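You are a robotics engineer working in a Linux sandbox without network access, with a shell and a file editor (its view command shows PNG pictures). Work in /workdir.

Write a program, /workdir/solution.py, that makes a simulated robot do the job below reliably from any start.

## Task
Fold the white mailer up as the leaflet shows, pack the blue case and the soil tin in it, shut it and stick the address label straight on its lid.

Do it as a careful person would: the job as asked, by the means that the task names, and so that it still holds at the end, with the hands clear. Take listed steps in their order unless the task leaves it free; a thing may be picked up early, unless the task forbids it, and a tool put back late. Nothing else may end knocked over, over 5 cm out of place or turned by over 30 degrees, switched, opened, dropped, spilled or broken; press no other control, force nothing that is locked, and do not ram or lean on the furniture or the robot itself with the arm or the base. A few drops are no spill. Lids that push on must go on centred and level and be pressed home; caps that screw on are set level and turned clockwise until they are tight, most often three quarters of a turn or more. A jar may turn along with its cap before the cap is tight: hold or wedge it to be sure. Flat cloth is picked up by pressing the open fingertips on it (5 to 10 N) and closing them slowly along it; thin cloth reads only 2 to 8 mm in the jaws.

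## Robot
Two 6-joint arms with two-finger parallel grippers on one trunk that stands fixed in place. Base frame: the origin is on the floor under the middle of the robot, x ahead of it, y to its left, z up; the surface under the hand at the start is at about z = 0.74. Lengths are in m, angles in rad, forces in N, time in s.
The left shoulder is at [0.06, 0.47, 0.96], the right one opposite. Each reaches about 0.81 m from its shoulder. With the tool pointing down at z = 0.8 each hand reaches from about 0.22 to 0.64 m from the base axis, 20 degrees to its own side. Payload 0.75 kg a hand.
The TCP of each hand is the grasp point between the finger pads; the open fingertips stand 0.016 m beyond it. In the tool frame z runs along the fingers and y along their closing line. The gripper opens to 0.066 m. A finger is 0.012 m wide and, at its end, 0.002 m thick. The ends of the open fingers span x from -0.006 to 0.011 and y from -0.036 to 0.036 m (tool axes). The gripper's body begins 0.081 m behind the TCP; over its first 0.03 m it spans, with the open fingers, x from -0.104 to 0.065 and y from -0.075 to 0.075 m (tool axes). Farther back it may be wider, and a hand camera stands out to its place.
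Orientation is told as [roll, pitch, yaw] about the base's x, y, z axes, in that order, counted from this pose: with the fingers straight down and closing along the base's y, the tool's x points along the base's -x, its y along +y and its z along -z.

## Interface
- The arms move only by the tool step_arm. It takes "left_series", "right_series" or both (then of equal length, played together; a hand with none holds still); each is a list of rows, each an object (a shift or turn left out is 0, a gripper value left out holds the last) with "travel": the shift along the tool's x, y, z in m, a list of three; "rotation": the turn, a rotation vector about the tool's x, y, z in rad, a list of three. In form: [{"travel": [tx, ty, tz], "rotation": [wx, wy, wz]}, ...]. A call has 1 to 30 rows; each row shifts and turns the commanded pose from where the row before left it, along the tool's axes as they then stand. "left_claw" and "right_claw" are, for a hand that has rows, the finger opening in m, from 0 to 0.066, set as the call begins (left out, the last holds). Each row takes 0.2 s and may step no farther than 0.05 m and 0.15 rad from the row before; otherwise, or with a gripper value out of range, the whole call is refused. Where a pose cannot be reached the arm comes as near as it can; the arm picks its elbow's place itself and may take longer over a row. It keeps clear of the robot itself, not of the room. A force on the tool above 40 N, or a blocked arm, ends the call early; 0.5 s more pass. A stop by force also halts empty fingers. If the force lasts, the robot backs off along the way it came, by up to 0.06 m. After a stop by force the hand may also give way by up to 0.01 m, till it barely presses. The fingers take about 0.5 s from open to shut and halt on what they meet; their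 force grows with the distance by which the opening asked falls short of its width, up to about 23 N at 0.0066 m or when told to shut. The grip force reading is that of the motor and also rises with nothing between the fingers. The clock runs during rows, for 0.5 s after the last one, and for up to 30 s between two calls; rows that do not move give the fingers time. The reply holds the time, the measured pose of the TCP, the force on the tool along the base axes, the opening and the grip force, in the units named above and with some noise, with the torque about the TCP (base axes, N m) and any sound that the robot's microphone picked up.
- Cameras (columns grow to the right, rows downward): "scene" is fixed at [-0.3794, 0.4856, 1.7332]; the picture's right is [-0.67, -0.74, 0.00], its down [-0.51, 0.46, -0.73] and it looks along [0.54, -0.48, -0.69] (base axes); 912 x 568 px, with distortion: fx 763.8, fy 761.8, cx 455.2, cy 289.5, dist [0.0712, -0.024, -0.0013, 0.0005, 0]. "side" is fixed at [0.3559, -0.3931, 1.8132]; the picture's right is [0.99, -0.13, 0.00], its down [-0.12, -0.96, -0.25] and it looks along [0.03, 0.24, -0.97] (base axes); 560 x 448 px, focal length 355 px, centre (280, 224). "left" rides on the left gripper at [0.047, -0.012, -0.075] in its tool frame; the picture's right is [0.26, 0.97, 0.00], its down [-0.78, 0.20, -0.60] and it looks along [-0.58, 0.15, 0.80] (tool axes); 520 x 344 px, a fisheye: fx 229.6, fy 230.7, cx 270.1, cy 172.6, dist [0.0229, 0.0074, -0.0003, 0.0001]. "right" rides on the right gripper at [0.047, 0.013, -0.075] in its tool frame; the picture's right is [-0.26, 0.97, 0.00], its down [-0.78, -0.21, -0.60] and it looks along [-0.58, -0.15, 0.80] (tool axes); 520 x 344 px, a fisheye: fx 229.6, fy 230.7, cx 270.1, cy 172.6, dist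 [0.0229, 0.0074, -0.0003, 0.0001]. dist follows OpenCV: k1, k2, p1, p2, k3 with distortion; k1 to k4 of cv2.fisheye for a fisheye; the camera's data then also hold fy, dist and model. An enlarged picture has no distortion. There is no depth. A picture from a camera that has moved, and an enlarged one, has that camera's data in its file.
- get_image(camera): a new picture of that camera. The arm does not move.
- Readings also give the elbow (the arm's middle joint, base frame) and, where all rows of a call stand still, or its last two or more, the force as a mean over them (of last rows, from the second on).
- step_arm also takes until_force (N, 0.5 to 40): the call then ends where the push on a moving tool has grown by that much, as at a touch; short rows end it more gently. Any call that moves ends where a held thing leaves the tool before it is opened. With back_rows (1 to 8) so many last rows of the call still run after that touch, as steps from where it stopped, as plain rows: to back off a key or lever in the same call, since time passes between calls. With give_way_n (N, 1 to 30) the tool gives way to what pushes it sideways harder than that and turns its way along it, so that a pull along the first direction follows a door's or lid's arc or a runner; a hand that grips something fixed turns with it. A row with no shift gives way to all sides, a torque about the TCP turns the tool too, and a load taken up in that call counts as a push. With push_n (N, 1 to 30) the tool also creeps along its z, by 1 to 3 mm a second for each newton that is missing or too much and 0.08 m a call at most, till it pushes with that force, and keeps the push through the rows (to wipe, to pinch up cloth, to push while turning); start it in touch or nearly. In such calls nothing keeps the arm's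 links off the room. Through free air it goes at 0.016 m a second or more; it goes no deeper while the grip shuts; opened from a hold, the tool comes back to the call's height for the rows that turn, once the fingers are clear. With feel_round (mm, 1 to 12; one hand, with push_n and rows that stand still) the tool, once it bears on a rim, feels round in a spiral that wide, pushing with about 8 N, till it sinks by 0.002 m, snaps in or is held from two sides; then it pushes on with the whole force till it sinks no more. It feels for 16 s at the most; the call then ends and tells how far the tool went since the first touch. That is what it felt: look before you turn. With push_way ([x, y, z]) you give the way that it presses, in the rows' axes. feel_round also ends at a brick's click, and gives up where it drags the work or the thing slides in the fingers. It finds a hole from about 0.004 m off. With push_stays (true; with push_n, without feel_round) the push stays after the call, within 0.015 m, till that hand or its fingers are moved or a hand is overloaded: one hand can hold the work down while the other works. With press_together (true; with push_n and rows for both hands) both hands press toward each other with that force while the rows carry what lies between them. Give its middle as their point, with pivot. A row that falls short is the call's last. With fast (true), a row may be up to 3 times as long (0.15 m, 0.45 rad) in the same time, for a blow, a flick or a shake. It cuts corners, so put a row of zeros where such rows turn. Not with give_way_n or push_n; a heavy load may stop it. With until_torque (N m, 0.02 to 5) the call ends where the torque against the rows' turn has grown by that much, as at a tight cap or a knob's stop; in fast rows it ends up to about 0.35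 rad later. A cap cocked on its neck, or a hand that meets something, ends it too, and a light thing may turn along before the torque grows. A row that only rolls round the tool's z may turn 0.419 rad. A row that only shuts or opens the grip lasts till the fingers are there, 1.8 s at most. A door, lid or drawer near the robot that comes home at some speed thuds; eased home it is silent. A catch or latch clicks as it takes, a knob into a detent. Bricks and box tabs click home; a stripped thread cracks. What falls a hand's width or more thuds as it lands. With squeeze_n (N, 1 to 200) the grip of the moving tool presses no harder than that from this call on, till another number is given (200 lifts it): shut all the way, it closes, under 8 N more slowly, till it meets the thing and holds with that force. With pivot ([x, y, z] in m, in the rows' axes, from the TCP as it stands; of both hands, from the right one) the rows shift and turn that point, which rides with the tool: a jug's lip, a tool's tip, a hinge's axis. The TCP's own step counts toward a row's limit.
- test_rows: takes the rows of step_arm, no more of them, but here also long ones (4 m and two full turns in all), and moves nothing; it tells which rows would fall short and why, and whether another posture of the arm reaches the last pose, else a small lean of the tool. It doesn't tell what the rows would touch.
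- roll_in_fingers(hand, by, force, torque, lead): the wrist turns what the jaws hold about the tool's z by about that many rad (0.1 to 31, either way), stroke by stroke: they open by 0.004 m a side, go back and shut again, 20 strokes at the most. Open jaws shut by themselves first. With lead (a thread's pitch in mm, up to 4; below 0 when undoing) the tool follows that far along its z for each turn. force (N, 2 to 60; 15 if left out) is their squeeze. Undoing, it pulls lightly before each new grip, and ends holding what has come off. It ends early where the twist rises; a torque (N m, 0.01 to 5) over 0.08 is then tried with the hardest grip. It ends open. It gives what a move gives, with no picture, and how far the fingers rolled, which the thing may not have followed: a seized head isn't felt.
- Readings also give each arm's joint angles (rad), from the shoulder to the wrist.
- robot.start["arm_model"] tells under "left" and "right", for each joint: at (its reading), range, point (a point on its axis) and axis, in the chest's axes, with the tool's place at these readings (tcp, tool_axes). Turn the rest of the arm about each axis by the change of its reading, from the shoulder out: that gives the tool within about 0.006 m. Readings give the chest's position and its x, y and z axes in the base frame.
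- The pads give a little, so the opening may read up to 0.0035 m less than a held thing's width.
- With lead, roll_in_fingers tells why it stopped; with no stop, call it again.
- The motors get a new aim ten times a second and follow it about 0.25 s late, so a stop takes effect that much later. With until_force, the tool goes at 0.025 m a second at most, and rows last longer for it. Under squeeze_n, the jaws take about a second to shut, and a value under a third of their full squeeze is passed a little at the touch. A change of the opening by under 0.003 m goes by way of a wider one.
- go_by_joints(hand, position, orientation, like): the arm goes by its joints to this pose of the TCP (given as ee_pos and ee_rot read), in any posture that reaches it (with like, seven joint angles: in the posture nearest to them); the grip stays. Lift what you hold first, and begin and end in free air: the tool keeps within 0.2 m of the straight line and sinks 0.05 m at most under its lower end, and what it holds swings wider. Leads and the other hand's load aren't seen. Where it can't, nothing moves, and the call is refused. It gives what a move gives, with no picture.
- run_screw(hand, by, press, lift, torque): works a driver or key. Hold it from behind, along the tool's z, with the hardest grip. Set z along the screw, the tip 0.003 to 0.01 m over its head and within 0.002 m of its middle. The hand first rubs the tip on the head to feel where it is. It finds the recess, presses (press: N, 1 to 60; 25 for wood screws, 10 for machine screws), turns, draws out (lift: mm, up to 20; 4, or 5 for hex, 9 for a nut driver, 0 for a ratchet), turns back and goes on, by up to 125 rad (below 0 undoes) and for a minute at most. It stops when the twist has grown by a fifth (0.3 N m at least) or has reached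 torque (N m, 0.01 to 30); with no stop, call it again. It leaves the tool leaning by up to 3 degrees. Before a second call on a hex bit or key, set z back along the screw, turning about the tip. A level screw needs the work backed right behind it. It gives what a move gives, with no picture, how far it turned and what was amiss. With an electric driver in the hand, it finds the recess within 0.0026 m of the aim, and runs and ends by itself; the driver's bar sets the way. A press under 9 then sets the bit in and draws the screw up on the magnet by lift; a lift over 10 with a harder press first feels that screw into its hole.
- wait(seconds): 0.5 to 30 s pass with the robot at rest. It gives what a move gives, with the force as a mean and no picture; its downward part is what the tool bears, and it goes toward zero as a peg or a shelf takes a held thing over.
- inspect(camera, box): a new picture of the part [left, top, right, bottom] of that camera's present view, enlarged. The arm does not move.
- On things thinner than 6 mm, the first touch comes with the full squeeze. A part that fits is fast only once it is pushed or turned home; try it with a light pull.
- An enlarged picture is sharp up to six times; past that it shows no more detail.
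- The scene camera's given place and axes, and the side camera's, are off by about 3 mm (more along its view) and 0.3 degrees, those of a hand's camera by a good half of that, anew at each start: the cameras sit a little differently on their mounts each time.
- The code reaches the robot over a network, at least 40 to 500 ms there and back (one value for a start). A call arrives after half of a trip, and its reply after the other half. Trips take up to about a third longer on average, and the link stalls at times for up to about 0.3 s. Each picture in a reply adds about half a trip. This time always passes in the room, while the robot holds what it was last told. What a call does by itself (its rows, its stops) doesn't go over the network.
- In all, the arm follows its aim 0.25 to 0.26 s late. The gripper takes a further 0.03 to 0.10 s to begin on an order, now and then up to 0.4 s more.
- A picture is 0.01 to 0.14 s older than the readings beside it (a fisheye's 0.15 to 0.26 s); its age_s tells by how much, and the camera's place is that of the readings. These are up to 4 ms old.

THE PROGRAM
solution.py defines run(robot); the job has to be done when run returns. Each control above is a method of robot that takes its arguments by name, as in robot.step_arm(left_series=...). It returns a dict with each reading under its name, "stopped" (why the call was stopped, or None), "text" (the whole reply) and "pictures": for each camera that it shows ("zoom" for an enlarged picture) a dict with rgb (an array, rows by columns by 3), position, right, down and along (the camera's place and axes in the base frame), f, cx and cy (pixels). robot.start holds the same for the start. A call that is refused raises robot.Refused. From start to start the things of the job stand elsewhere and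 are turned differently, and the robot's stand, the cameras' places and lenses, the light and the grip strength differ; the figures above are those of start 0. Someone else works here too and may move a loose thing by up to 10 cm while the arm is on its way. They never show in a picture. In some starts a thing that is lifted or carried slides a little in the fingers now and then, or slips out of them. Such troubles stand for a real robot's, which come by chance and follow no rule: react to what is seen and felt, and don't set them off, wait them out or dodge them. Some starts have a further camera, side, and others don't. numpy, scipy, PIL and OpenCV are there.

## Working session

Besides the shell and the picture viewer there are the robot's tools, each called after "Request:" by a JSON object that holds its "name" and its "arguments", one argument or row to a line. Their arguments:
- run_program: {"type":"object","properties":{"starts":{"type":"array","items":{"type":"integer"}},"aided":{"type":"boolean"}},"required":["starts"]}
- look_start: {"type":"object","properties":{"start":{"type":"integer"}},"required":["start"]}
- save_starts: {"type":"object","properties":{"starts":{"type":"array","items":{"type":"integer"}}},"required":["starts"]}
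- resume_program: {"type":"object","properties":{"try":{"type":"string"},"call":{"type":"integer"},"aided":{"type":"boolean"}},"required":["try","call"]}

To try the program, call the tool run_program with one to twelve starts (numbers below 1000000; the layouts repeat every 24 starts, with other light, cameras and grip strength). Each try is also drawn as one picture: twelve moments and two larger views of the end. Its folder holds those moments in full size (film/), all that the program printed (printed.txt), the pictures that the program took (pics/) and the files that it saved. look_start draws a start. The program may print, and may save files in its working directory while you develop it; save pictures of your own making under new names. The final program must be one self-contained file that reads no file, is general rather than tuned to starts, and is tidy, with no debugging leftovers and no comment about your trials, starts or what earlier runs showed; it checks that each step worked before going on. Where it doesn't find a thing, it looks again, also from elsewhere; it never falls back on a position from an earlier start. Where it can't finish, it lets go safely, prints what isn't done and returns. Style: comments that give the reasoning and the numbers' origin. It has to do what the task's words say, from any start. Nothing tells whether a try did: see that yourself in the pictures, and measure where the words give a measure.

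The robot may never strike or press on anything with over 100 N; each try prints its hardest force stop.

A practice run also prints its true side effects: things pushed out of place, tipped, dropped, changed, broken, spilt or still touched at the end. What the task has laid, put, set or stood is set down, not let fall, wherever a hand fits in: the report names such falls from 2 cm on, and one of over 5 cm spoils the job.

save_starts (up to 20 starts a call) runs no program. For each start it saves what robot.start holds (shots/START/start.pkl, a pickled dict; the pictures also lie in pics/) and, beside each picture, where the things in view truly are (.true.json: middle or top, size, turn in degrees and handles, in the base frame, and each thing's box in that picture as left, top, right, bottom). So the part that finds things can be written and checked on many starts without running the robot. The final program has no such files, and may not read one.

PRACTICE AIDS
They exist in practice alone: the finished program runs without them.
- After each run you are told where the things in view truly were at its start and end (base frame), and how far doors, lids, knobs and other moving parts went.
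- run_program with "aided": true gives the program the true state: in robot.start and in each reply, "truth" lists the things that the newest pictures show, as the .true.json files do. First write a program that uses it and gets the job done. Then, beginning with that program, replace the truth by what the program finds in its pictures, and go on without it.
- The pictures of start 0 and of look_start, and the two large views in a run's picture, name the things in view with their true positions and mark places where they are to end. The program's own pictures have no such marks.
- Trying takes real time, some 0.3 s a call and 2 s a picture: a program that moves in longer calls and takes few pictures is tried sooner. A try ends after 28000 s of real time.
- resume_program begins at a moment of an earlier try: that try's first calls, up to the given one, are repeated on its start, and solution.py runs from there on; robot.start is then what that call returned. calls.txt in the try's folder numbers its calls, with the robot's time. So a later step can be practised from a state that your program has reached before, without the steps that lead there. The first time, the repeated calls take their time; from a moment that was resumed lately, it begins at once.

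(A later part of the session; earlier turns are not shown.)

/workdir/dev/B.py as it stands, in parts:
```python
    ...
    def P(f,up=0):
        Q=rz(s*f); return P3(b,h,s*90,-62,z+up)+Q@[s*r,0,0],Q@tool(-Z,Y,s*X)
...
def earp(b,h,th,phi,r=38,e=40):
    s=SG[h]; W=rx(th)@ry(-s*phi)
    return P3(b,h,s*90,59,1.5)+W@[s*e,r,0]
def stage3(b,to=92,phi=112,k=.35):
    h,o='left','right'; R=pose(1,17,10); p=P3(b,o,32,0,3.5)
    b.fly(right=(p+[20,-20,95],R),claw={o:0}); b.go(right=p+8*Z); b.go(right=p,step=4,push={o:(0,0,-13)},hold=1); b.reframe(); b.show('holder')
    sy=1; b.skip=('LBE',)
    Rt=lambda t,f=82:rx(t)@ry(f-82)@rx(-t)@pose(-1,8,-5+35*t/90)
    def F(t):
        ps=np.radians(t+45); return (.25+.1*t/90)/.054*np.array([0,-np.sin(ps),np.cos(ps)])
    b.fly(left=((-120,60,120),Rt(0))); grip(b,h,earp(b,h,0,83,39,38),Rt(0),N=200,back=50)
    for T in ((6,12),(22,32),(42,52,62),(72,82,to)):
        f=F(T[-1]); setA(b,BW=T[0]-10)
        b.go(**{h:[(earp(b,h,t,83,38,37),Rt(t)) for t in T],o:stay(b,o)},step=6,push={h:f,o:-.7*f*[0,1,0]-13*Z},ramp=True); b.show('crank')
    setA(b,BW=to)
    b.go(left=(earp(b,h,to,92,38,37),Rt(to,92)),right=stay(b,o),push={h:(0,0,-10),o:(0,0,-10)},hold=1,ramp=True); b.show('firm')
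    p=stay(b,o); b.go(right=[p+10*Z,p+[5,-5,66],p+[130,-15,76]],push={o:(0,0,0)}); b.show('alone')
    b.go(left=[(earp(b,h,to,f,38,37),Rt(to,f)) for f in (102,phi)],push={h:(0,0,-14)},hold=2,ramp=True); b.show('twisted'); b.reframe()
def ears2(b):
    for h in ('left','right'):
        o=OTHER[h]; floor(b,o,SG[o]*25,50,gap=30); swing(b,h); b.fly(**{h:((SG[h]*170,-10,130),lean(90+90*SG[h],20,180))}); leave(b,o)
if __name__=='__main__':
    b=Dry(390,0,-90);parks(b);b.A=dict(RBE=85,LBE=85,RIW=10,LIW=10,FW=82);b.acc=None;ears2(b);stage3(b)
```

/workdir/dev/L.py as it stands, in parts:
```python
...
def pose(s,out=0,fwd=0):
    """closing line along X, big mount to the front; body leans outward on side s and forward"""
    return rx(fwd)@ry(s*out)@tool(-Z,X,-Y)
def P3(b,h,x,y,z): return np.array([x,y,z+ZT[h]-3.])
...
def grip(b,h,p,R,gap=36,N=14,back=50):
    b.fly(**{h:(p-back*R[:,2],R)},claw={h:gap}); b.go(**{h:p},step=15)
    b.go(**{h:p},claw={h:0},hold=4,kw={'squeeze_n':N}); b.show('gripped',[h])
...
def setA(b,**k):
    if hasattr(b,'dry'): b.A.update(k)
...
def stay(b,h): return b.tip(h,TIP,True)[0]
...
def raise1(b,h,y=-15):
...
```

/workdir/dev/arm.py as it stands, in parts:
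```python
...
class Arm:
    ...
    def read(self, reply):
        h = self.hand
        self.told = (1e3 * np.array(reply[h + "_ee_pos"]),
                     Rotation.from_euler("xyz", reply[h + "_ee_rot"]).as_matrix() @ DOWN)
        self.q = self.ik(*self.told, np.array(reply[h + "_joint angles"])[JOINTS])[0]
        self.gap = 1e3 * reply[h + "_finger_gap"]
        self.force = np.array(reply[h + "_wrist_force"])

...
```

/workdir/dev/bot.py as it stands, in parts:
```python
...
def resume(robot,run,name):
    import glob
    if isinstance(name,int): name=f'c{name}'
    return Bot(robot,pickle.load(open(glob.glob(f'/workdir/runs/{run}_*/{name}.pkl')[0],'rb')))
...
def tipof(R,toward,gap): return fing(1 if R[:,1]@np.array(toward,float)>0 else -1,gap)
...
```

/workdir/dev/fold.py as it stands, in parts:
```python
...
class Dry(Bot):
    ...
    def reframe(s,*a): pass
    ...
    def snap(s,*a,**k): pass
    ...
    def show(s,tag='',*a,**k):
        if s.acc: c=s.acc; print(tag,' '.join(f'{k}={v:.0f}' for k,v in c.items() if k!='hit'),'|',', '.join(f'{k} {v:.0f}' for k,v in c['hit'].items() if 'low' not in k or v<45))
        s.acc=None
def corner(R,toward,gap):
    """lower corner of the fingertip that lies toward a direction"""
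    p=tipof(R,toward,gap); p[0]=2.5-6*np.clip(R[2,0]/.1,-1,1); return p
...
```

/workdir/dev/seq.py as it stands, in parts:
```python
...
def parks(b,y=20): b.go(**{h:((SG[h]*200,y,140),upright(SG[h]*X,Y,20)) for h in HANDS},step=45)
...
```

Request:
{"name": "resume_program", "arguments": {
  "try": "049_start14",
  "call": 82,
  "aided": true
}}

```text
start 14: the program ran to its end; ended at 296 s after 51 calls; force stops 0; side effects: post box left back ear is still touched; picture: runs/052_start14/film.png
truly, at the start (base frame, m): white mailer middle [0.324, 0.005, 0.741], turned -89.0 degrees; blue case middle [0.468, -0.297, 0.757], turned 19.0 degrees; white mailer inside top [0.328, 0.005, 0.743], turned -89.0 degrees; soil tin middle [0.494, -0.37, 0.757], turned 19.0 degrees; address label middle [0.312, 0.359, 0.815], turned -76.0 degrees; white mailer left outer wall middle [0.322, 0.127, 0.741], turned to -0.0 degrees (shut 90.0, open 0.0); white mailer left back ear middle [0.409, 0.122, 0.741], turned to 0.0 degrees (shut 90.0, open 0.0); white mailer back wall middle [0.412, 0.006, 0.741], turned to -0.0 degrees (shut 90.0, open 0.0); white mailer left wall top middle [0.322, 0.16, 0.741], turned to 0.0 degrees (shut 90.0, open 0.0); white mailer left front ear middle [0.235, 0.12, 0.741], turned to -0.0 degrees (shut 90.0, open 0.0); white mailer front wall middle [0.236, 0.003, 0.741], turned to 0.0 degrees (shut 90.0, open 0.0); white mailer left inner wall middle [0.321, 0.191, 0.741], turned to 0.0 degrees (shut 90.0, open 0.0); white mailer left lid wing middle [0.498, 0.111, 0.741], turned to 0.0 degrees (shut 90.0, open 0.0); white mailer lid middle [0.498, 0.007, 0.741], turned to -0.0 degrees (shut 90.0, open 0.0);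 white mailer right outer wall middle [0.325, -0.118, 0.741], turned to -0.0 degrees (shut 90.0, open 0.0); white mailer right back ear middle [0.412, -0.11, 0.741], turned to 0.0 degrees (shut 90.0, open 0.0)
truly, at the end (base frame, m): white mailer middle [0.385, -0.001, 0.742], turned -84.0 degrees; blue case middle [0.468, -0.297, 0.757], turned 19.0 degrees; white mailer inside top [0.389, -0.001, 0.744], turned -84.0 degrees; soil tin middle [0.494, -0.37, 0.757], turned 19.0 degrees; address label middle [0.312, 0.359, 0.815], turned -76.0 degrees; white mailer left back ear middle [0.439, 0.086, 0.778], turned to 110.2 degrees (shut 90.0, open 0.0); white mailer back wall middle [0.465, 0.008, 0.761], turned to 41.6 degrees (shut 90.0, open 0.0); white mailer right inner wall middle [0.406, -0.186, 0.749], turned to 10.8 degrees (shut 90.0, open 0.0); white mailer right front ear middle [0.358, -0.097, 0.773], turned to 84.6 degrees (shut 90.0, open 0.0); white mailer left outer wall middle [0.371, 0.12, 0.742], turned to 0.7 degrees (shut 90.0, open 0.0); white mailer left front ear middle [0.338, 0.086, 0.772], turned to 84.9 degrees (shut 90.0, open 0.0); white mailer right wall top middle [0.402, -0.155, 0.743], turned to 0.4 degrees (shut 90.0, open 0.0); white mailer left lid wing middle [0.518, 0.118, 0.819], turned to 0.1 degrees (shut 90.0, open 0.0); white mailer right outer wall middle [0.398, -0.123, 0.743], turned to 0.1 degrees (shut 90.0, open 0.0); white mailer left wall top middle [0.367, 0.153, 0.742], turned to 0.3 degrees (shut 90.0, open 0.0); white mailer lid middle [0.529, 0.015, 0.819], turned to -0.1 degrees (shut 90.0, open 0.0)
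truly, parts that move: white mailer left outer wall turns from 90 (shut) to 0 (open) degrees: -0 at the start, -0 to 0.7 on the way, 0.7 at the end; white mailer left back ear turns from 90 (shut) to 0 (open) degrees: 0 at the start, 0 to 110.2 on the way, 110.2 at the end; white mailer back wall turns from 90 (shut) to 0 (open) degrees: -0 at the start, -0 to 42.6 on the way, 41.6 at the end; white mailer left wall top turns from 90 (shut) to 0 (open) degrees: 0 at the start, 0 to 0.4 on the way, 0.3 at the end; white mailer left front ear turns from 90 (shut) to 0 (open) degrees: -0 at the start, -1 to 150.6 on the way, 84.9 at the end; white mailer front wall turns from 90 (shut) to 0 (open) degrees: 0 at the start, 0 to 89.9 on the way, 82.4 at the end; white mailer left inner wall turns from 90 (shut) to 0 (open) degrees: 0 at the start, 0 to 8.2 on the way, 8.2 at the end; white mailer left lid wing turns from 90 (shut) to 0 (open) degrees: 0 at the start, 0 to 0.1 on the way, 0.1 at the end
5 LIW=8
94 t219.1 swung | l [-55 -39 36] e[-2 2 0] F[-6 -2 3] g1.8 || box[-1 1 1]-91 LFE=151 FW=90 RBE=87 LBE=85 RFE=-1
97 t223.6 ear | l [-91 -21 88] e[0 -1 -2] F[-1 0 -3] g20.0 | r [20 48 6] e[0 -2 -1] F[7 -7 21] g29.9 || box[-1 1 1]-91 LFE=85 RBE=87 FW=82 LBE=85 RFE=-1
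106 t238.8 gripped | r [135 -60 37] e[3 2 0] F[1 1 5] g2.1 || box[1 0 1]-91 LBE=85 RIW=11 LFE=85 FW=88 RBE=87
107 t240.6 swung | r [123 -28 37] e[3 4 0] F[3 0 0] g1.8 || box[1 0 1]-91 RFE=43 LBE=85 RIW=11 LFE=85 FW=89 RBE=87
108 t242.5 swung | r [92 -14 37] e[2 6 0] F[2 1 0] g1.8 || box[1 0 1]-91 RFE=88 LBE=85 RBE=87 LFE=85 FW=89 RIW=11
109 t247.8 swung | r [52 -36 37] e[-1 5 1] F[1 0 0] g2.1 || box[0 1 1]-91 RFE=150 FW=88 LBE=85 LFE=85 RBE=87
112 t252.3 ear | l [-17 47  4] e[2 -1 -1] F[-6 -8 20] g29.9 | r [92 -18 89] e[0 2 -2] F[1 0 -1] g20.0 || box[1 1 1]-91 RFE=85 LBE=85 LFE=85 FW=83 RBE=87
115 t258.6 stage2 | l [-169  1 129] e[1 1 -1] F[2 3 0] g29.9 | r [171 -10 130] e[1 0 0] F[-2 2 -1] g20.0 || box[1 1 2]-91 LIW=8 RIW=11 RFE=85 LFE=85 LBE=85 RBE=87 FW=83
120 t270.6 holder | l [-172  -3 130] e[-1 -1 0] F[2 1 -1] g29.9 | r [33 -1 5] e[3 0 1] F[5 -4 28] g0.0 || box[0 0 1]-91 RFE=85 FW=82 RBE=87 LFE=85 LIW=8 RIW=11
125 t283.8 gripped | l [-96 98 37] e[-1 0 -2] F[-3 -1 0] g1.8 || box[-1 0 1]-91 LBE=84 RFE=85 FW=82 RBE=87 LFE=85
126 t285.0 crank | l [-98 93 41] e[-3 5 -4] F[2 10 -2] g1.8 | r [33 -1 5] e[2 0 1] F[3 -6 23] g0.0 || box[-1 0 1]-90 LBE=83 RFE=85 FW=82 BW=5 RBE=87 LFE=85
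127 t286.4 crank | l [-104  79  46] e[-9 7 -7] F[0 11 -2] g2.1 | r [30 -3 5] e[-1 -2 0] F[6 -8 23] g0.0 || box[-4 -3 1]-88 LBE=83 RFE=85 FW=82 BW=14 RBE=87 LFE=85
128 t288.4 crank | l [-107  57  52] e[-13 12  0] F[-1 11 2] g2.1 | r [31 -4 5] e[0 -4 1] F[0 -7 17] g0.0 || box[-3 -8 1]-84 LBE=82 RFE=85 FW=82 RBE=87 BW=26 LFE=85
129 t290.2 crank | l [-104  43  54] e[-9 22 16] F[-7 4 26] g2.3 | r [31 -4 4] e[0 -3 0] F[10 -12 25] g0.0 || box[-3 -8 1]-84 LBE=82 RFE=85 FW=82 RBE=87 LFE=85 BW=42
  !! hands 6 table 62
130 t291.5 firm | l [-98 42 54] e[-10 22 16] F[-8 0 25] g3.4 | r [31 -4 5] e[0 -3 0] F[4 -5 23] g0.0 || box[-3 -8 1]-84 LBE=91 RFE=85 FW=82 RBE=87 LFE=85 BW=42
  !! hands 10 table 72
131 t293.8 alone | l [-98 42 54] e[-9 21 16] F[-7 1 25] g3.6 | r [162 -15 79] e[2 0 -1] F[-2 3 -1] g0.0 || box[-3 -8 2]-84 LBE=92 RIW=11 LFE=85 RFE=85 BW=43 LIW=8
132 t295.6 twisted | l [-86 46 51] e[-10 22 13] F[-4 3 24] g7.8 | r [163 -16 78] e[2 0 -2] F[-1 1 -1] g0.0 || box[-3 -7 2]-84 LBE=110 BW=42 RIW=11 RFE=85 LOW=1 LFE=85
```

View /workdir/snap.png

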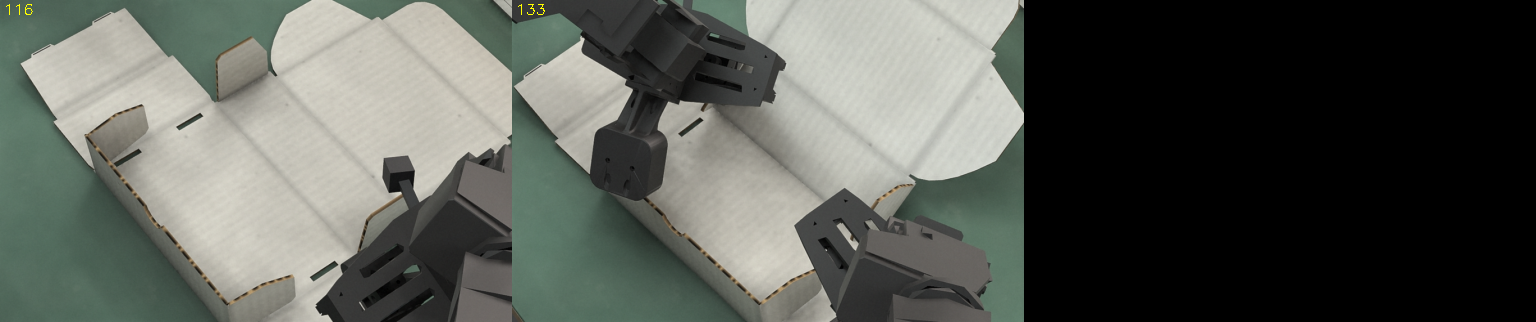

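```bash
cd /workdir
python - <<'E'
s=open('dev/B.py').read()
a=s.index("    sy=1; b.skip=('LBE',)");b=s.index("def ears2")
s=s[:a]+'''    crank2(b)
def Rt(t,f=83): return rx(t)@ry(f-83)@rx(-t)@pose(-1,7,min(-8+t,22+(t-30)*.1))
def crank2(b,to=87,phi=112):
    h,o='left','right'; b.skip=('LBE',)
    def F(t):
        ps=np.radians(t+45); return .25/.054*np.array([0,-np.sin(ps),np.cos(ps)])
    b.fly(left=((-120,60,120),Rt(0))); grip(b,h,earp(b,h,0,83,39,38),Rt(0),N=200,back=50)
    for T in ((6,12),(21,30),(40,50,60),(70,80,90)):
        f=F(T[-1]); setA(b,BW=T[0]-10)
        if T[0]==40: b.go(left=stay(b,h),claw={h:0},kw={'squeeze_n':11},hold=2); b.show('soft',[h])
        b.go(**{h:[(earp(b,h,t,83,38,37),Rt(t)) for t in T],o:stay(b,o)},step=6,push={h:f,o:-.7*f*[0,1,0]-13*Z},ramp=True); b.show('crank')
    setA(b,BW=to); t=90
    for i in range(3):
        if hasattr(b,'dry'): break
        e=to-ang(b,'back wall')
        if abs(e)<1.5: break
        t+=e; b.go(left=earp(b,h,t,83,38,37),step=4,hold=1); b.show('trim',[h])
    b.go(left=stay(b,h),claw={h:0},kw={'squeeze_n':200},hold=2); b.show('firm',[h])
    p=stay(b,o); b.go(right=[p+10*Z,p+[12,-5,66],p+[130,-15,76]],push={o:(0,0,0)}); b.show('alone')
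    p,R=b.tip(h,TIP,True); c=np.array([-90,59,0])
    b.go(left=[(c+rz(f)@(p-c),rz(f)@R) for f in (10,20,phi-83)],push={h:(0,0,-9)},hold=2,ramp=True); b.show('twisted'); b.reframe()
'''+s[b:]
open('dev/B.py','w').write(s)
E
cd dev; python B.py | tail -9; cd ..
cat > solution.py <<'E'
from sys import path; path.insert(0,'/workdir/dev')
from B import *
def run(robot):
    b=resume(robot,'052',120); b.reframe()
    crank2(b); b.snap(size=200)
    raise1(b,'right'); b.snap(size=200)
E
```

```text
gripped hh=80 el=44 w5=46 w6=145 x=314 | 
crank hh=63 el=59 w5=30 w6=143 x=252 | 
crank hh=25 el=74 w5=30 w6=138 x=252 | 
soft hh=25 el=88 w5=36 w6=120 x=301 | 
crank hh=21 el=88 w5=30 w6=134 x=252 | 
crank hh=18 el=88 w5=29 w6=134 x=240 | 
firm hh=18 el=101 w5=29 w6=94 x=240 | 
alone hh=16 el=88 w5=29 w6=150 x=237 | 
twisted hh=99 el=83 w5=32 w6=89 x=238 | l fm-LFE 4
```

Request:
{"name": "resume_program", "arguments": {
  "try": "052_start14",
  "call": 120,
  "aided": true
}}

```text
start 14: the program ran to its end; ended at 307 s after 19 calls; force stops 0; side effects: post box left back ear is still touched; post box right inner is still touched; picture: runs/053_start14/film.png
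truly, at the start (base frame, m): white mailer middle [0.324, 0.005, 0.741], turned -89.0 degrees; blue case middle [0.468, -0.297, 0.757], turned 19.0 degrees; white mailer inside top [0.328, 0.005, 0.743], turned -89.0 degrees; soil tin middle [0.494, -0.37, 0.757], turned 19.0 degrees; address label middle [0.312, 0.359, 0.815], turned -76.0 degrees; white mailer left outer wall middle [0.322, 0.127, 0.741], turned to -0.0 degrees (shut 90.0, open 0.0); white mailer left back ear middle [0.409, 0.122, 0.741], turned to 0.0 degrees (shut 90.0, open 0.0); white mailer back wall middle [0.412, 0.006, 0.741], turned to -0.0 degrees (shut 90.0, open 0.0); white mailer left wall top middle [0.322, 0.16, 0.741], turned to 0.0 degrees (shut 90.0, open 0.0); white mailer left front ear middle [0.235, 0.12, 0.741], turned to -0.0 degrees (shut 90.0, open 0.0); white mailer front wall middle [0.236, 0.003, 0.741], turned to 0.0 degrees (shut 90.0, open 0.0); white mailer left inner wall middle [0.321, 0.191, 0.741], turned to 0.0 degrees (shut 90.0, open 0.0); white mailer left lid wing middle [0.498, 0.111, 0.741], turned to 0.0 degrees (shut 90.0, open 0.0); white mailer lid middle [0.498, 0.007, 0.741], turned to -0.0 degrees (shut 90.0, open 0.0); white mailer right outer wall middle [0.325, -0.118, 0.741], turned to -0.0 degrees (shut 90.0, open 0.0); white mailer right back ear middle [0.412, -0.11, 0.741], turned to 0.0 degrees (shut 90.0, open 0.0)
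truly, at the end (base frame, m): white mailer middle [0.388, -0.003, 0.743], turned -91.0 degrees; blue case middle [0.468, -0.297, 0.757], turned 19.0 degrees; white mailer inside top [0.392, -0.003, 0.744], turned -91.0 degrees; soil tin middle [0.494, -0.37, 0.757], turned 19.0 degrees; address label middle [0.312, 0.359, 0.815], turned -76.0 degrees; white mailer left back ear middle [0.424, 0.075, 0.768], turned to 117.2 degrees (shut 90.0, open 0.0); white mailer right inner wall middle [0.386, -0.104, 0.833], turned to 27.3 degrees (shut 90.0, open 0.0); white mailer left front ear middle [0.353, 0.091, 0.773], turned to 84.9 degrees (shut 90.0, open 0.0); white mailer right wall top middle [0.385, -0.113, 0.803], turned to 9.9 degrees (shut 90.0, open 0.0); white mailer left outer wall middle [0.39, 0.12, 0.742], turned to 1.4 degrees (shut 90.0, open 0.0); white mailer right lid wing middle [0.441, -0.106, 0.861], turned to -2.2 degrees (shut 90.0, open 0.0); white mailer back wall middle [0.446, -0.004, 0.772], turned to 92.3 degrees (shut 90.0, open 0.0); white mailer right front ear middle [0.349, -0.093, 0.775], turned to 85.9 degrees (shut 90.0, open 0.0); white mailer right outer wall middle [0.386, -0.105, 0.772], turned to 72.4 degrees (shut 90.0, open 0.0); white mailer left lid wing middle [0.444, 0.101, 0.858], turned to 0.1 degrees (shut 90.0, open 0.0); white mailer left wall top middle [0.391, 0.152, 0.742], turned to 0.3 degrees (shut 90.0, open 0.0)
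truly, parts that move: white mailer left outer wall turns from 90 (shut) to 0 (open) degrees: -0 at the start, -0 to 4.2 on the way, 1.4 at the end; white mailer left back ear turns from 90 (shut) to 0 (open) degrees: 0 at the start, 0 to 117.2 on the way, 117.2 at the end; white mailer back wall turns from 90 (shut) to 0 (open) degrees: -0 at the start, -0 to 92.3 on the way, 92.3 at the end; white mailer left wall top turns from 90 (shut) to 0 (open) degrees: 0 at the start, 0 to 0.4 on the way, 0.3 at the end; white mailer left front ear turns from 90 (shut) to 0 (open) degrees: -0 at the start, -1 to 150.6 on the way, 84.9 at the end; white mailer front wall turns from 90 (shut) to 0 (open) degrees: 0 at the start, 0 to 89.9 on the way, 82.4 at the end; white mailer left inner wall turns from 90 (shut) to 0 (open) degrees: 0 at the start, 0 to 8.2 on the way, 8.2 at the end; white mailer left lid wing turns from 90 (shut) to 0 (open) degrees: 0 at the start, 0 to 0.1 on the way, 0.1 at the end
125 t283.6 gripped | l [-95 98 37] e[-1 0 -2] F[1 4 1] g2.1 || box[-1 0 1]-91 LBE=85 RFE=85 FW=82 RBE=87
126 t284.8 crank | l [-95 91 44] e[-1 2 -1] F[0 8 0] g2.1 | r [33 -1 5] e[2 0 1] F[9 -9 23] g0.0 || box[-1 0 1]-91 LBE=84 RFE=85 FW=82 BW=11 RBE=87 LFE=85
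127 t286.2 crank | l [-95 76 52] e[-1 2 0] F[1 7 1] g2.1 | r [33 -1 5] e[2 0 1] F[5 -6 27] g0.0 || box[-1 0 1]-91 LBE=84 RFE=85 FW=82 RBE=87 BW=29 LFE=85
128 t287.5 soft | l [-95 75 53] e[0 2 0] F[2 7 -1] g2.3 || box[-1 0 1]-91 LBE=84 RFE=85 FW=82 RBE=87 BW=29 LFE=85
129 t289.4 crank | l [-98 53 54] e[-4 7 2] F[1 8 2] g2.6 | r [31 -1 5] e[1 0 1] F[6 -9 23] g0.0 || box[-3 -1 1]-89 LBE=84 RFE=85 FW=82 RBE=87 LFE=85 BW=45
130 t291.7 crank | l [-93 19 37] e[2 -3 -2] F[-3 -1 9] g3.6 | r [31 -1 5] e[1 0 1] F[2 -5 25] g0.0 || box[-3 -1 1]-89 LBE=90 LFE=85 RFE=85 FW=82 RBE=87 BW=82 LIW=8
131 t292.9 trim | l [-92 15 32] e[2 -4 -4] F[-2 -2 8] g3.6 || box[-3 -1 1]-89 LBE=90 LFE=85 RFE=85 FW=82 RBE=87 BW=88 LIW=8
132 t294.1 firm | l [-94 15 32] e[0 -5 -5] F[0 -1 4] g2.6 || box[-3 -1 1]-89 LBE=88 LFE=85 RFE=85 FW=82 RBE=87 BW=89 LIW=8
133 t296.2 alone | l [-93 15 32] e[1 -4 -4] F[1 2 3] g2.1 | r [161 -14 80] e[1 1 0] F[-2 1 -1] g0.0 || box[0 -4 8]-91 tilt4 LBE=87 LFE=85 LOW=4 RIW=11 RFE=85 LIW=8 RBE=87
134 t298.4 twisted | l [-73 17 30] e[2 -5 -6] F[-2 -2 10] g2.1 | r [162 -15 80] e[1 1 0] F[-2 1 -1] g0.0 || box[0 -3 6]-91 tilt3 LBE=116 LFE=85 LOW=3 RIW=11 BW=92 RFE=85 FW=82
138 t304.4 r1 | r [185 -12 52] e[5 3 -1] F[3 1 -1] g49.9 || box[-1 -1 3]-91 tilt1 LBE=117 RIW=30 RWT=12 LFE=85 LOW=2 ROW=12 BW=92 RFE=85 RBE=87
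139 t307.1 r2 | r [99 -11 101] e[3 4 0] F[4 -2 1] g49.9 || box[-1 -1 3]-91 tilt1 LBE=117 RIW=27 LFE=85 RWT=10 LOW=1 RLW=-2 BW=92 RFE=86 ROW=72
  !! hands 1 table 72
```

View /workdir/snap.png

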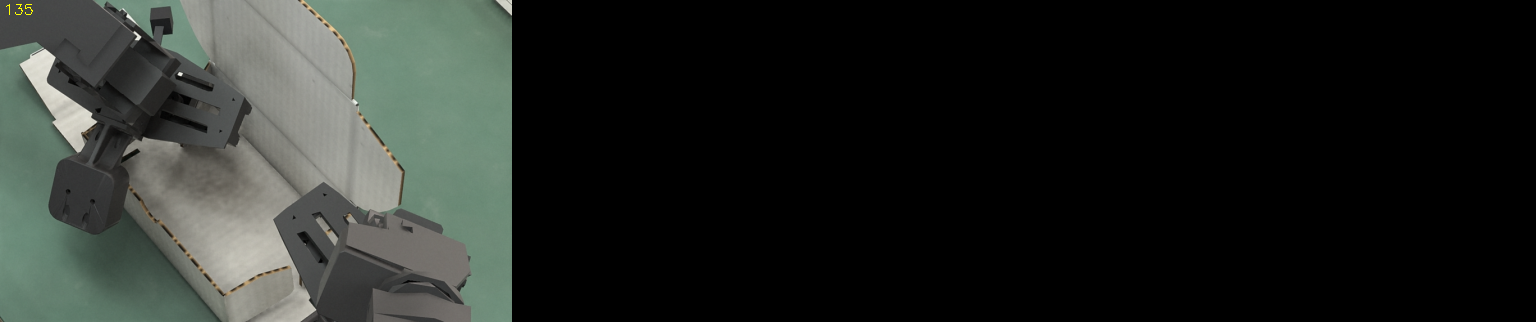

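```bash
cd /workdir
python - <<'E'
s=open('dev/B.py').read()
s=s.replace("def Rt(t,f=83): return rx(t)@ry(f-83)@rx(-t)@pose(-1,7,min(-8+t,22+(t-30)*.1))","def Rt(t,f=83): return rx(t)@ry(f-90)@rx(-t)@pose(-1,0,min(-8+t,22+(t-30)*.1))")
s=s.replace("def crank2(b,to=87,phi=112):","def crank2(b,to=86,phi=95):")
s=s.replace("for f in (10,20,phi-83)],push={h:(0,0,-9)}","for f in (phi-83,)],push={h:(0,0,-6)}")
a=s.index("if __name__")
s=s[:a]+'''def pass1(b,h,y=-18):
    s=SG[h];out=s*X;S=h[0].upper();b.skip+=(S+'IW',S+'WT',S+'OW');H=[h];P=lambda *a:[P3(b,h,s*x,y,z) for x,z in a]
    R=pose(s,10,5);lo={h:corner(R,out,50)}
    b.go(**{h:[(P((223,110))[0],R)]+P((223,9))},claw={h:50},pt=lo,push={h:(0,0,0)})
    b.go(**{h:P((223,1.5))},pt=lo,step=4,hold=1)
    b.go(**{h:P((210,2),(203,18),(194,30),(178,50))},pt=lo,step=9);b.show('r1',H,lo)
    b.go(**{h:P((158,70),(128,90),(96,98))},pt=lo,step=14);b.show('r2',H,lo)
    lo={h:corner(R,out,32)}
    b.go(**{h:[(p,pose(s,20,5)) for p in P((78,97),(62,88),(50,72))]},pt=lo,step=12,claw={h:32},hold=5);b.show('r3',H,lo)
    b.go(**{h:P((70,100),(110,135),(200,140))},pt=lo,step=30);b.show('r4',H,lo)
def pass2(b,h,y=-18):
    s=SG[h];out=s*X;S=h[0].upper();H=[h];P=lambda *a:[P3(b,h,s*x,y,z) for x,z in a]
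    R=pose(s,20,5);hi={h:corner(R,-out,66)}
    b.go(**{h:[(P((160,125))[0],R)]+P((155,82))},claw={h:66},pt=hi)
    b.go(**{h:P((120,85),(85,88),(62,84),(50,74))},pt=hi,step=12);b.show('v1',H,hi)
    for gap,o,x,z in((58,18,46,60),(52,12,48,46),(42,5,56,33),(30,0,67,25),(18,0,78,22)):
        R=pose(s,o,5);hi={h:tipof(R,-out,gap)}
        b.go(**{h:(P((x,z))[0],R)},claw={h:gap},pt=hi,step=6,hold=1);b.show('v',H,hi)
    b.go(**{h:P((89.5,21))},claw={h:0},step=6,hold=4);b.show('squeezed',H)
if __name__=='__main__':
    b=Dry(390,0,-90);parks(b);b.A=dict(RBE=85,LBE=85,RIW=10,LIW=10,FW=82,LFE=85,RFE=85);b.acc=None;stage3(b);pass1(b,'right');pass2(b,'right')
'''
open('dev/B.py','w').write(s)
E
cd dev; python B.py | tail -15; cd ..
cat > solution.py <<'E'
from sys import path; path.insert(0,'/workdir/dev')
from B import *
def run(robot):
    b=resume(robot,'052',120); b.reframe()
    crank2(b)
    pass1(b,'right'); b.snap(size=200); pass2(b,'right'); b.snap(size=200); b.snap('right')
E
```

```text
crank hh=12 el=88 w5=30 w6=134 x=239 | 
firm hh=12 el=98 w5=34 w6=101 x=239 | 
alone hh=9 el=88 w5=29 w6=150 x=237 | 
twisted hh=99 el=91 w5=39 w6=96 x=239 | 
r1 hh=99 el=106 w5=28 w6=150 x=244 | 
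r2 hh=39 el=87 w5=40 w6=140 x=251 | 
r3 hh=18 el=89 w5=40 w6=142 x=251 | 
r4 hh=29 el=91 w5=41 w6=158 x=251 | 
v1 hh=49 el=99 w5=32 w6=166 x=252 | 
v hh=39 el=98 w5=35 w6=146 x=247 | 
v hh=25 el=93 w5=37 w6=140 x=247 | 
v hh=16 el=88 w5=42 w6=132 x=247 | r fp-RFE 4
v hh=13 el=85 w5=50 w6=126 x=247 | r fp-RFE 1
v hh=18 el=86 w5=51 w6=124 x=247 | r fp-RFE 2
squeezed hh=19 el=87 w5=51 w6=124 x=247 | r fp-RFE -1, r fm-RFE 3
```

Request:
{"name": "resume_program", "arguments": {
  "try": "052_start14",
  "call": 120,
  "aided": true
}}

```text
start 14: the program ran to its end; ended at 326 s after 33 calls; force stops 0; side effects: post box left back ear is still touched; post box right side is still touched; post box right inner is still touched; picture: runs/054_start14/film.png
truly, at the start (base frame, m): white mailer middle [0.324, 0.005, 0.741], turned -89.0 degrees; blue case middle [0.468, -0.297, 0.757], turned 19.0 degrees; white mailer inside top [0.328, 0.005, 0.743], turned -89.0 degrees; soil tin middle [0.494, -0.37, 0.757], turned 19.0 degrees; address label middle [0.312, 0.359, 0.815], turned -76.0 degrees; white mailer left outer wall middle [0.322, 0.127, 0.741], turned to -0.0 degrees (shut 90.0, open 0.0); white mailer left back ear middle [0.409, 0.122, 0.741], turned to 0.0 degrees (shut 90.0, open 0.0); white mailer back wall middle [0.412, 0.006, 0.741], turned to -0.0 degrees (shut 90.0, open 0.0); white mailer left wall top middle [0.322, 0.16, 0.741], turned to 0.0 degrees (shut 90.0, open 0.0); white mailer left front ear middle [0.235, 0.12, 0.741], turned to -0.0 degrees (shut 90.0, open 0.0); white mailer front wall middle [0.236, 0.003, 0.741], turned to 0.0 degrees (shut 90.0, open 0.0); white mailer left inner wall middle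 [0.321, 0.191, 0.741], turned to 0.0 degrees (shut 90.0, open 0.0); white mailer left lid wing middle [0.498, 0.111, 0.741], turned to 0.0 degrees (shut 90.0, open 0.0); white mailer lid middle [0.498, 0.007, 0.741], turned to -0.0 degrees (shut 90.0, open 0.0); white mailer right outer wall middle [0.325, -0.118, 0.741], turned to -0.0 degrees (shut 90.0, open 0.0); white mailer right back ear middle [0.412, -0.11, 0.741], turned to 0.0 degrees (shut 90.0, open 0.0)
truly, at the end (base frame, m): white mailer middle [0.392, -0.002, 0.741], turned -92.0 degrees; blue case middle [0.468, -0.297, 0.757], turned 19.0 degrees; white mailer inside top [0.396, -0.003, 0.743], turned -92.0 degrees; soil tin middle [0.494, -0.37, 0.757], turned 19.0 degrees; address label middle [0.312, 0.359, 0.815], turned -76.0 degrees; white mailer right front ear middle [0.354, -0.092, 0.771], turned to 89.4 degrees (shut 90.0, open 0.0); white mailer right inner wall middle [0.389, -0.082, 0.772], turned to 74.5 degrees (shut 90.0, open 0.0); white mailer right outer wall middle [0.389, -0.096, 0.771], turned to 88.9 degrees (shut 90.0, open 0.0); white mailer right wall top middle [0.389, -0.093, 0.8], turned to 89.3 degrees (shut 90.0, open 0.0); white mailer left back ear middle [0.428, 0.083, 0.77], turned to 97.0 degrees (shut 90.0, open 0.0); white mailer left front ear middle [0.359, 0.091, 0.771], turned to 84.9 degrees (shut 90.0, open 0.0); white mailer right back ear middle [0.423, -0.094, 0.77], turned to 89.4 degrees (shut 90.0, open 0.0); white mailer left outer wall middle [0.395, 0.12, 0.742], turned to 0.3 degrees (shut 90.0, open 0.0); white mailer left wall top middle [0.396, 0.152, 0.742], turned to 0.3 degrees (shut 90.0, open 0.0); white mailer left lid wing middle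 [0.458, 0.099, 0.858], turned to 0.1 degrees (shut 90.0, open 0.0); white mailer front wall middle [0.33, -0.001, 0.77], turned to 84.9 degrees (shut 90.0, open 0.0)
truly, parts that move: white mailer left outer wall turns from 90 (shut) to 0 (open) degrees: -0 at the start, -0 to 0.4 on the way, 0.3 at the end; white mailer left back ear turns from 90 (shut) to 0 (open) degrees: 0 at the start, 0 to 97 on the way, 97 at the end; white mailer back wall turns from 90 (shut) to 0 (open) degrees: -0 at the start, -0 to 89.2 on the way, 87.7 at the end; white mailer left wall top turns from 90 (shut) to 0 (open) degrees: 0 at the start, 0 to 0.4 on the way, 0.3 at the end; white mailer left front ear turns from 90 (shut) to 0 (open) degrees: -0 at the start, -0 to 85 on the way, 84.9 at the end; white mailer front wall turns from 90 (shut) to 0 (open) degrees: 0 at the start, 0 to 84.9 on the way, 84.9 at the end; white mailer left inner wall turns from 90 (shut) to 0 (open) degrees: 0 at the start, 0 to 8.2 on the way, 8.2 at the end; white mailer left lid wing turns from 90 (shut) to 0 (open) degrees: 0 at the start, 0 to 0.1 on the way, 0.1 at the end

  !! hands 10 table 62
130 t290.9 crank | l [-95 23 39] e[-1 0 -1] F[-2 2 7] g2.6 | r [32 -1 5] e[2 0 0] F[3 -6 24] g0.0 || box[-1 0 1]-90 LBE=84 LFE=85 RFE=85 FW=82 RBE=87 BW=81 LIW=8
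  !! hands 11 table 63
131 t292.1 trim | l [-95 17 32] e[0 -2 -3] F[-1 1 7] g2.6 || box[-1 0 1]-90 LBE=85 LFE=85 RFE=85 FW=82 RBE=87 BW=89 LIW=8
  !! hands 11 table 63
132 t293.2 trim | l [-95 17 32] e[-1 -3 -6] F[0 2 2] g2.3 || box[-1 0 1]-90 LBE=84 LFE=85 RFE=85 FW=82 RBE=87 BW=89 LIW=8
  !! hands 11 table 63
133 t294.2 trim | l [-96 18 33] e[-1 -5 -7] F[-1 2 -3] g2.3 || box[-1 0 1]-90 LBE=84 LFE=85 RFE=85 FW=82 RBE=87 BW=88 LIW=8
  !! hands 11 table 63
134 t295.5 firm | l [-96 18 33] e[-1 -5 -6] F[-2 -1 -4] g1.8 || box[-1 0 1]-90 LBE=84 LFE=85 RFE=85 FW=82 RBE=87 BW=88 LIW=8
  !! hands 8 table 72
135 t297.6 alone | l [-94 19 34] e[0 -4 -6] F[-1 0 0] g1.8 | r [163 -14 79] e[2 2 -2] F[-1 2 -2] g0.0 || box[0 0 2]-91 LBE=84 LFE=85 RIW=11 RFE=85 LIW=8
136 t299.0 twisted | l [-86 18 33] e[1 -5 -6] F[-3 -2 6] g1.8 | r [163 -15 79] e[3 1 -2] F[-2 2 -2] g0.0 || box[0 -1 1]-91 LBE=95 LFE=85 RIW=11 RFE=85 BW=88
139 t304.6 r1 | r [184 -16 50] e[6 2 -1] F[3 0 -2] g50.2 || box[0 0 1]-91 LBE=96 RIW=32 LFE=85 RWT=13 ROW=13 RFE=85 RBE=87 BW=88
140 t307.0 r2 | r [99 -15 99] e[3 3 0] F[4 -1 2] g49.9 || box[0 0 1]-91 LBE=96 RIW=26 LFE=85 RWT=8 RFE=86 ROW=75 BW=88
141 t309.9 r3 | r [53 -14 73] e[3 4 0] F[4 -2 2] g32.2 || box[-1 0 1]-91 LBE=96 RIW=34 LFE=85 RWT=45 RFE=90 ROW=90 FW=82
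142 t312.1 r4 | r [201 -18 142] e[1 0 1] F[-2 2 -1] g32.0 || box[-1 0 1]-91 LBE=97 LFE=85 BW=88 RIW=16 LIW=8 FW=82
145 t316.5 v1 | r [52 -14 75] e[2 4 0] F[3 -2 2] g65.8 || box[-1 0 1]-92 RWT=45 LBE=97 RIW=31 ROW=90 LFE=85 RFE=90 RBE=90
146 t317.9 v | r [47 -12 64] e[1 6 3] F[2 -1 3] g58.0 || box[-1 0 1]-92 RWT=57 RIW=35 LBE=97 ROW=90 RFE=90 LFE=85 RBE=90
147 t319.4 v | r [48 -13 50] e[0 5 4] F[2 -1 2] g52.0 || box[-1 0 1]-92 RWT=71 RIW=39 LBE=97 RFE=90 ROW=90 LFE=85 RBE=90 FW=82
148 t320.9 v | r [54 -14 37] e[-2 4 3] F[2 -1 2] g42.1 || box[-1 0 1]-92 RIW=48 RWT=83 RFE=89 LBE=97 ROW=88 LFE=85 RBE=89 FW=83
  !! hands 11 table 80
149 t322.6 v | r [64 -15 28] e[-3 3 3] F[1 -2 1] g30.4 || box[-1 0 1]-92 RIW=56 RFE=89 ROW=88 RWT=92 LBE=97 LFE=85 RBE=89 FW=85
150 t324.2 v | r [73 -15 28] e[-5 3 6] F[-5 2 2] g19.5 || box[-2 1 1]-92 RFE=89 RIW=69 ROW=89 RWT=93 LBE=97 LFE=85 RBE=89 FW=85
151 t325.8 squeezed | r [84 -15 28] e[-5 3 6] F[-2 0 10] g18.2 || box[-2 1 1]-92 RFE=89 RIW=74 ROW=89 RWT=90 LBE=97 LFE=85 RBE=89 FW=85
```

View /workdir/snap.png

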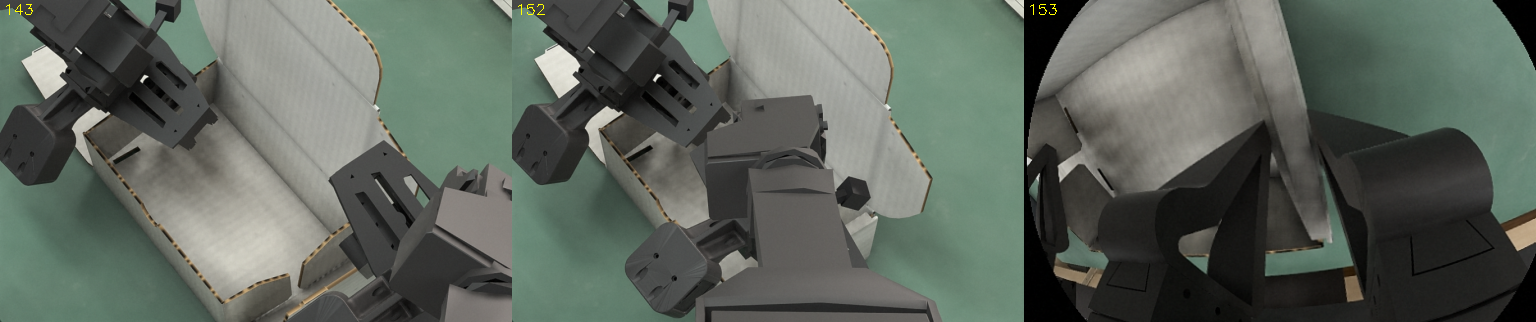

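```bash
cd /workdir
cat > solution.py <<'E'
from sys import path; path.insert(0,'/workdir/dev')
from B import *
def run(robot):
    b=resume(robot,'054',148); h='right'; s=1; out=X; y=-18; H=[h]; P=lambda *a:[P3(b,h,s*x,y,z) for x,z in a]
    for gap,o,x,z in((38,0,59,20),(32,0,65,10)):
        R=pose(s,o,5);hi={h:tipof(R,-out,gap)}
        b.go(**{h:(P((x,z))[0],R)},claw={h:gap},pt=hi,step=6,hold=1);b.show('v',H,hi)
    b.go(**{h:P((85,11))},claw={h:0},step=3,hold=3);b.show('squeezed',H)
    b.go(**{h:P((89.5,13))},claw={h:0},step=3,hold=3);b.show('squeezed',H)
    b.snap('right')
E
```

```text
(no output)
```

Request:
{"name": "resume_program", "arguments": {
  "try": "054_start14",
  "call": 148,
  "aided": true
}}

```text
start 14: the program ran to its end; ended at 328 s after 5 calls; force stops 0; side effects: post box left back ear is still touched; post box right side is still touched; post box right inner is still touched; picture: runs/055_start14/film.png
truly, at the start (base frame, m): white mailer middle [0.324, 0.005, 0.741], turned -89.0 degrees; blue case middle [0.468, -0.297, 0.757], turned 19.0 degrees; white mailer inside top [0.328, 0.005, 0.743], turned -89.0 degrees; soil tin middle [0.494, -0.37, 0.757], turned 19.0 degrees; address label middle [0.312, 0.359, 0.815], turned -76.0 degrees; white mailer left outer wall middle [0.322, 0.127, 0.741], turned to -0.0 degrees (shut 90.0, open 0.0); white mailer left back ear middle [0.409, 0.122, 0.741], turned to 0.0 degrees (shut 90.0, open 0.0); white mailer back wall middle [0.412, 0.006, 0.741], turned to -0.0 degrees (shut 90.0, open 0.0); white mailer left wall top middle [0.322, 0.16, 0.741], turned to 0.0 degrees (shut 90.0, open 0.0); white mailer left front ear middle [0.235, 0.12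, 0.741], turned to -0.0 degrees (shut 90.0, open 0.0); white mailer front wall middle [0.236, 0.003, 0.741], turned to 0.0 degrees (shut 90.0, open 0.0); white mailer left inner wall middle [0.321, 0.191, 0.741], turned to 0.0 degrees (shut 90.0, open 0.0); white mailer left lid wing middle [0.498, 0.111, 0.741], turned to 0.0 degrees (shut 90.0, open 0.0); white mailer lid middle [0.498, 0.007, 0.741], turned to -0.0 degrees (shut 90.0, open 0.0); white mailer right outer wall middle [0.325, -0.118, 0.741], turned to -0.0 degrees (shut 90.0, open 0.0); white mailer right back ear middle [0.412, -0.11, 0.741], turned to 0.0 degrees (shut 90.0, open 0.0)
truly, at the end (base frame, m): white mailer middle [0.392, -0.005, 0.742], turned -91.0 degrees; blue case middle [0.468, -0.297, 0.757], turned 19.0 degrees; white mailer inside top [0.396, -0.005, 0.743], turned -91.0 degrees; soil tin middle [0.494, -0.37, 0.757], turned 19.0 degrees; address label middle [0.312, 0.359, 0.815], turned -76.0 degrees; white mailer right front ear middle [0.354, -0.094, 0.772], turned to 89.6 degrees (shut 90.0, open 0.0); white mailer right outer wall middle [0.389, -0.098, 0.771], turned to 90.0 degrees (shut 90.0, open 0.0); white mailer right inner wall middle [0.389, -0.091, 0.773], turned to 108.8 degrees (shut 90.0, open 0.0); white mailer left back ear middle [0.428, 0.082, 0.77], turned to 96.2 degrees (shut 90.0, open 0.0); white mailer right wall top middle [0.389, -0.094, 0.801], turned to 71.4 degrees (shut 90.0, open 0.0); white mailer left front ear middle [0.358, 0.089, 0.772], turned to 84.7 degrees (shut 90.0, open 0.0); white mailer right back ear middle [0.423, -0.095, 0.771], turned to 89.6 degrees (shut 90.0, open 0.0); white mailer left outer wall middle [0.395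, 0.118, 0.742], turned to 0.3 degrees (shut 90.0, open 0.0); white mailer left wall top middle [0.395, 0.15, 0.742], turned to 0.3 degrees (shut 90.0, open 0.0); white mailer left lid wing middle [0.457, 0.097, 0.858], turned to 0.1 degrees (shut 90.0, open 0.0); white mailer front wall middle [0.33, -0.003, 0.77], turned to 84.6 degrees (shut 90.0, open 0.0)
truly, parts that move: white mailer left outer wall turns from 90 (shut) to 0 (open) degrees: -0 at the start, -0 to 0.4 on the way, 0.3 at the end; white mailer left back ear turns from 90 (shut) to 0 (open) degrees: 0 at the start, 0 to 97 on the way, 96.2 at the end; white mailer back wall turns from 90 (shut) to 0 (open) degrees: -0 at the start, -0 to 89.2 on the way, 87.8 at the end; white mailer left wall top turns from 90 (shut) to 0 (open) degrees: 0 at the start, 0 to 0.4 on the way, 0.3 at the end; white mailer left front ear turns from 90 (shut) to 0 (open) degrees: -0 at the start, -0 to 85 on the way, 84.7 at the end; white mailer front wall turns from 90 (shut) to 0 (open) degrees: 0 at the start, 0 to 85.3 on the way, 84.6 at the end; white mailer left inner wall turns from 90 (shut) to 0 (open) degrees: 0 at the start, 0 to 8.2 on the way, 8.2 at the end; white mailer left lid wing turns from 90 (shut) to 0 (open) degrees: 0 at the start, 0 to 0.1 on the way, 0.1 at the end
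  !! hands 8 table 80
149 t322.8 v | r [56 -17 23] e[-3 1 3] F[2 -1 3] g36.4 || box[0 0 1]-92 RFE=91 RIW=56 ROW=89 LBE=97 RWT=89 LFE=85 RBE=90 FW=84
  !! hands 9 table 80
150 t324.5 v | r [65 -17 10] e[0 1 -1] F[-1 -1 4] g32.2 || box[-2 1 1]-92 RFE=90 RIW=66 ROW=89 LBE=97 RWT=95 LFE=85 RBE=89 FW=85
  !! hands 11 table 80
151 t326.2 squeezed | r [88 -15  9] e[3 3 -3] F[-2 3 -1] g8.3 || box[-2 2 2]-92 RFE=90 ROW=90 RIW=109 LBE=97 RWT=71 LFE=85 RBE=90 BW=88
152 t327.9 squeezed | r [91 -17  9] e[1 1 -4] F[-4 3 -2] g8.3 || box[0 1 2]-91 RFE=90 ROW=90 RIW=109 LBE=96 RWT=71 LFE=85 RBE=90 BW=88
```

```bash
cd /workdir; cat > solution.py <<'E'
from sys import path; path.insert(0,'/workdir/dev')
from B import *
def run(robot):
    b=resume(robot,'055',152); h='right'; s=1; out=X; y=-18; H=[h]; P=lambda *a:[P3(b,h,s*x,y,z) for x,z in a]
    p=stay(b,h)
    b.go(right=p,claw={h:0},kw={'squeeze_n':6},hold=3); b.show('soft',H)
    b.go(right=p,claw={h:0},kw={'squeeze_n':2},hold=3); b.show('softer',H)
    b.go(right=p,claw={h:12},kw={'squeeze_n':200},hold=3); b.show('open',H)
    b.go(right=p,claw={h:0},hold=3); b.show('shut',H)
    b.go(right=p,claw={h:16},hold=3); b.show('open',H)
    b.snap('right')
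    print(b.last['text'][-600:])
E
```

```text
(no output)
```

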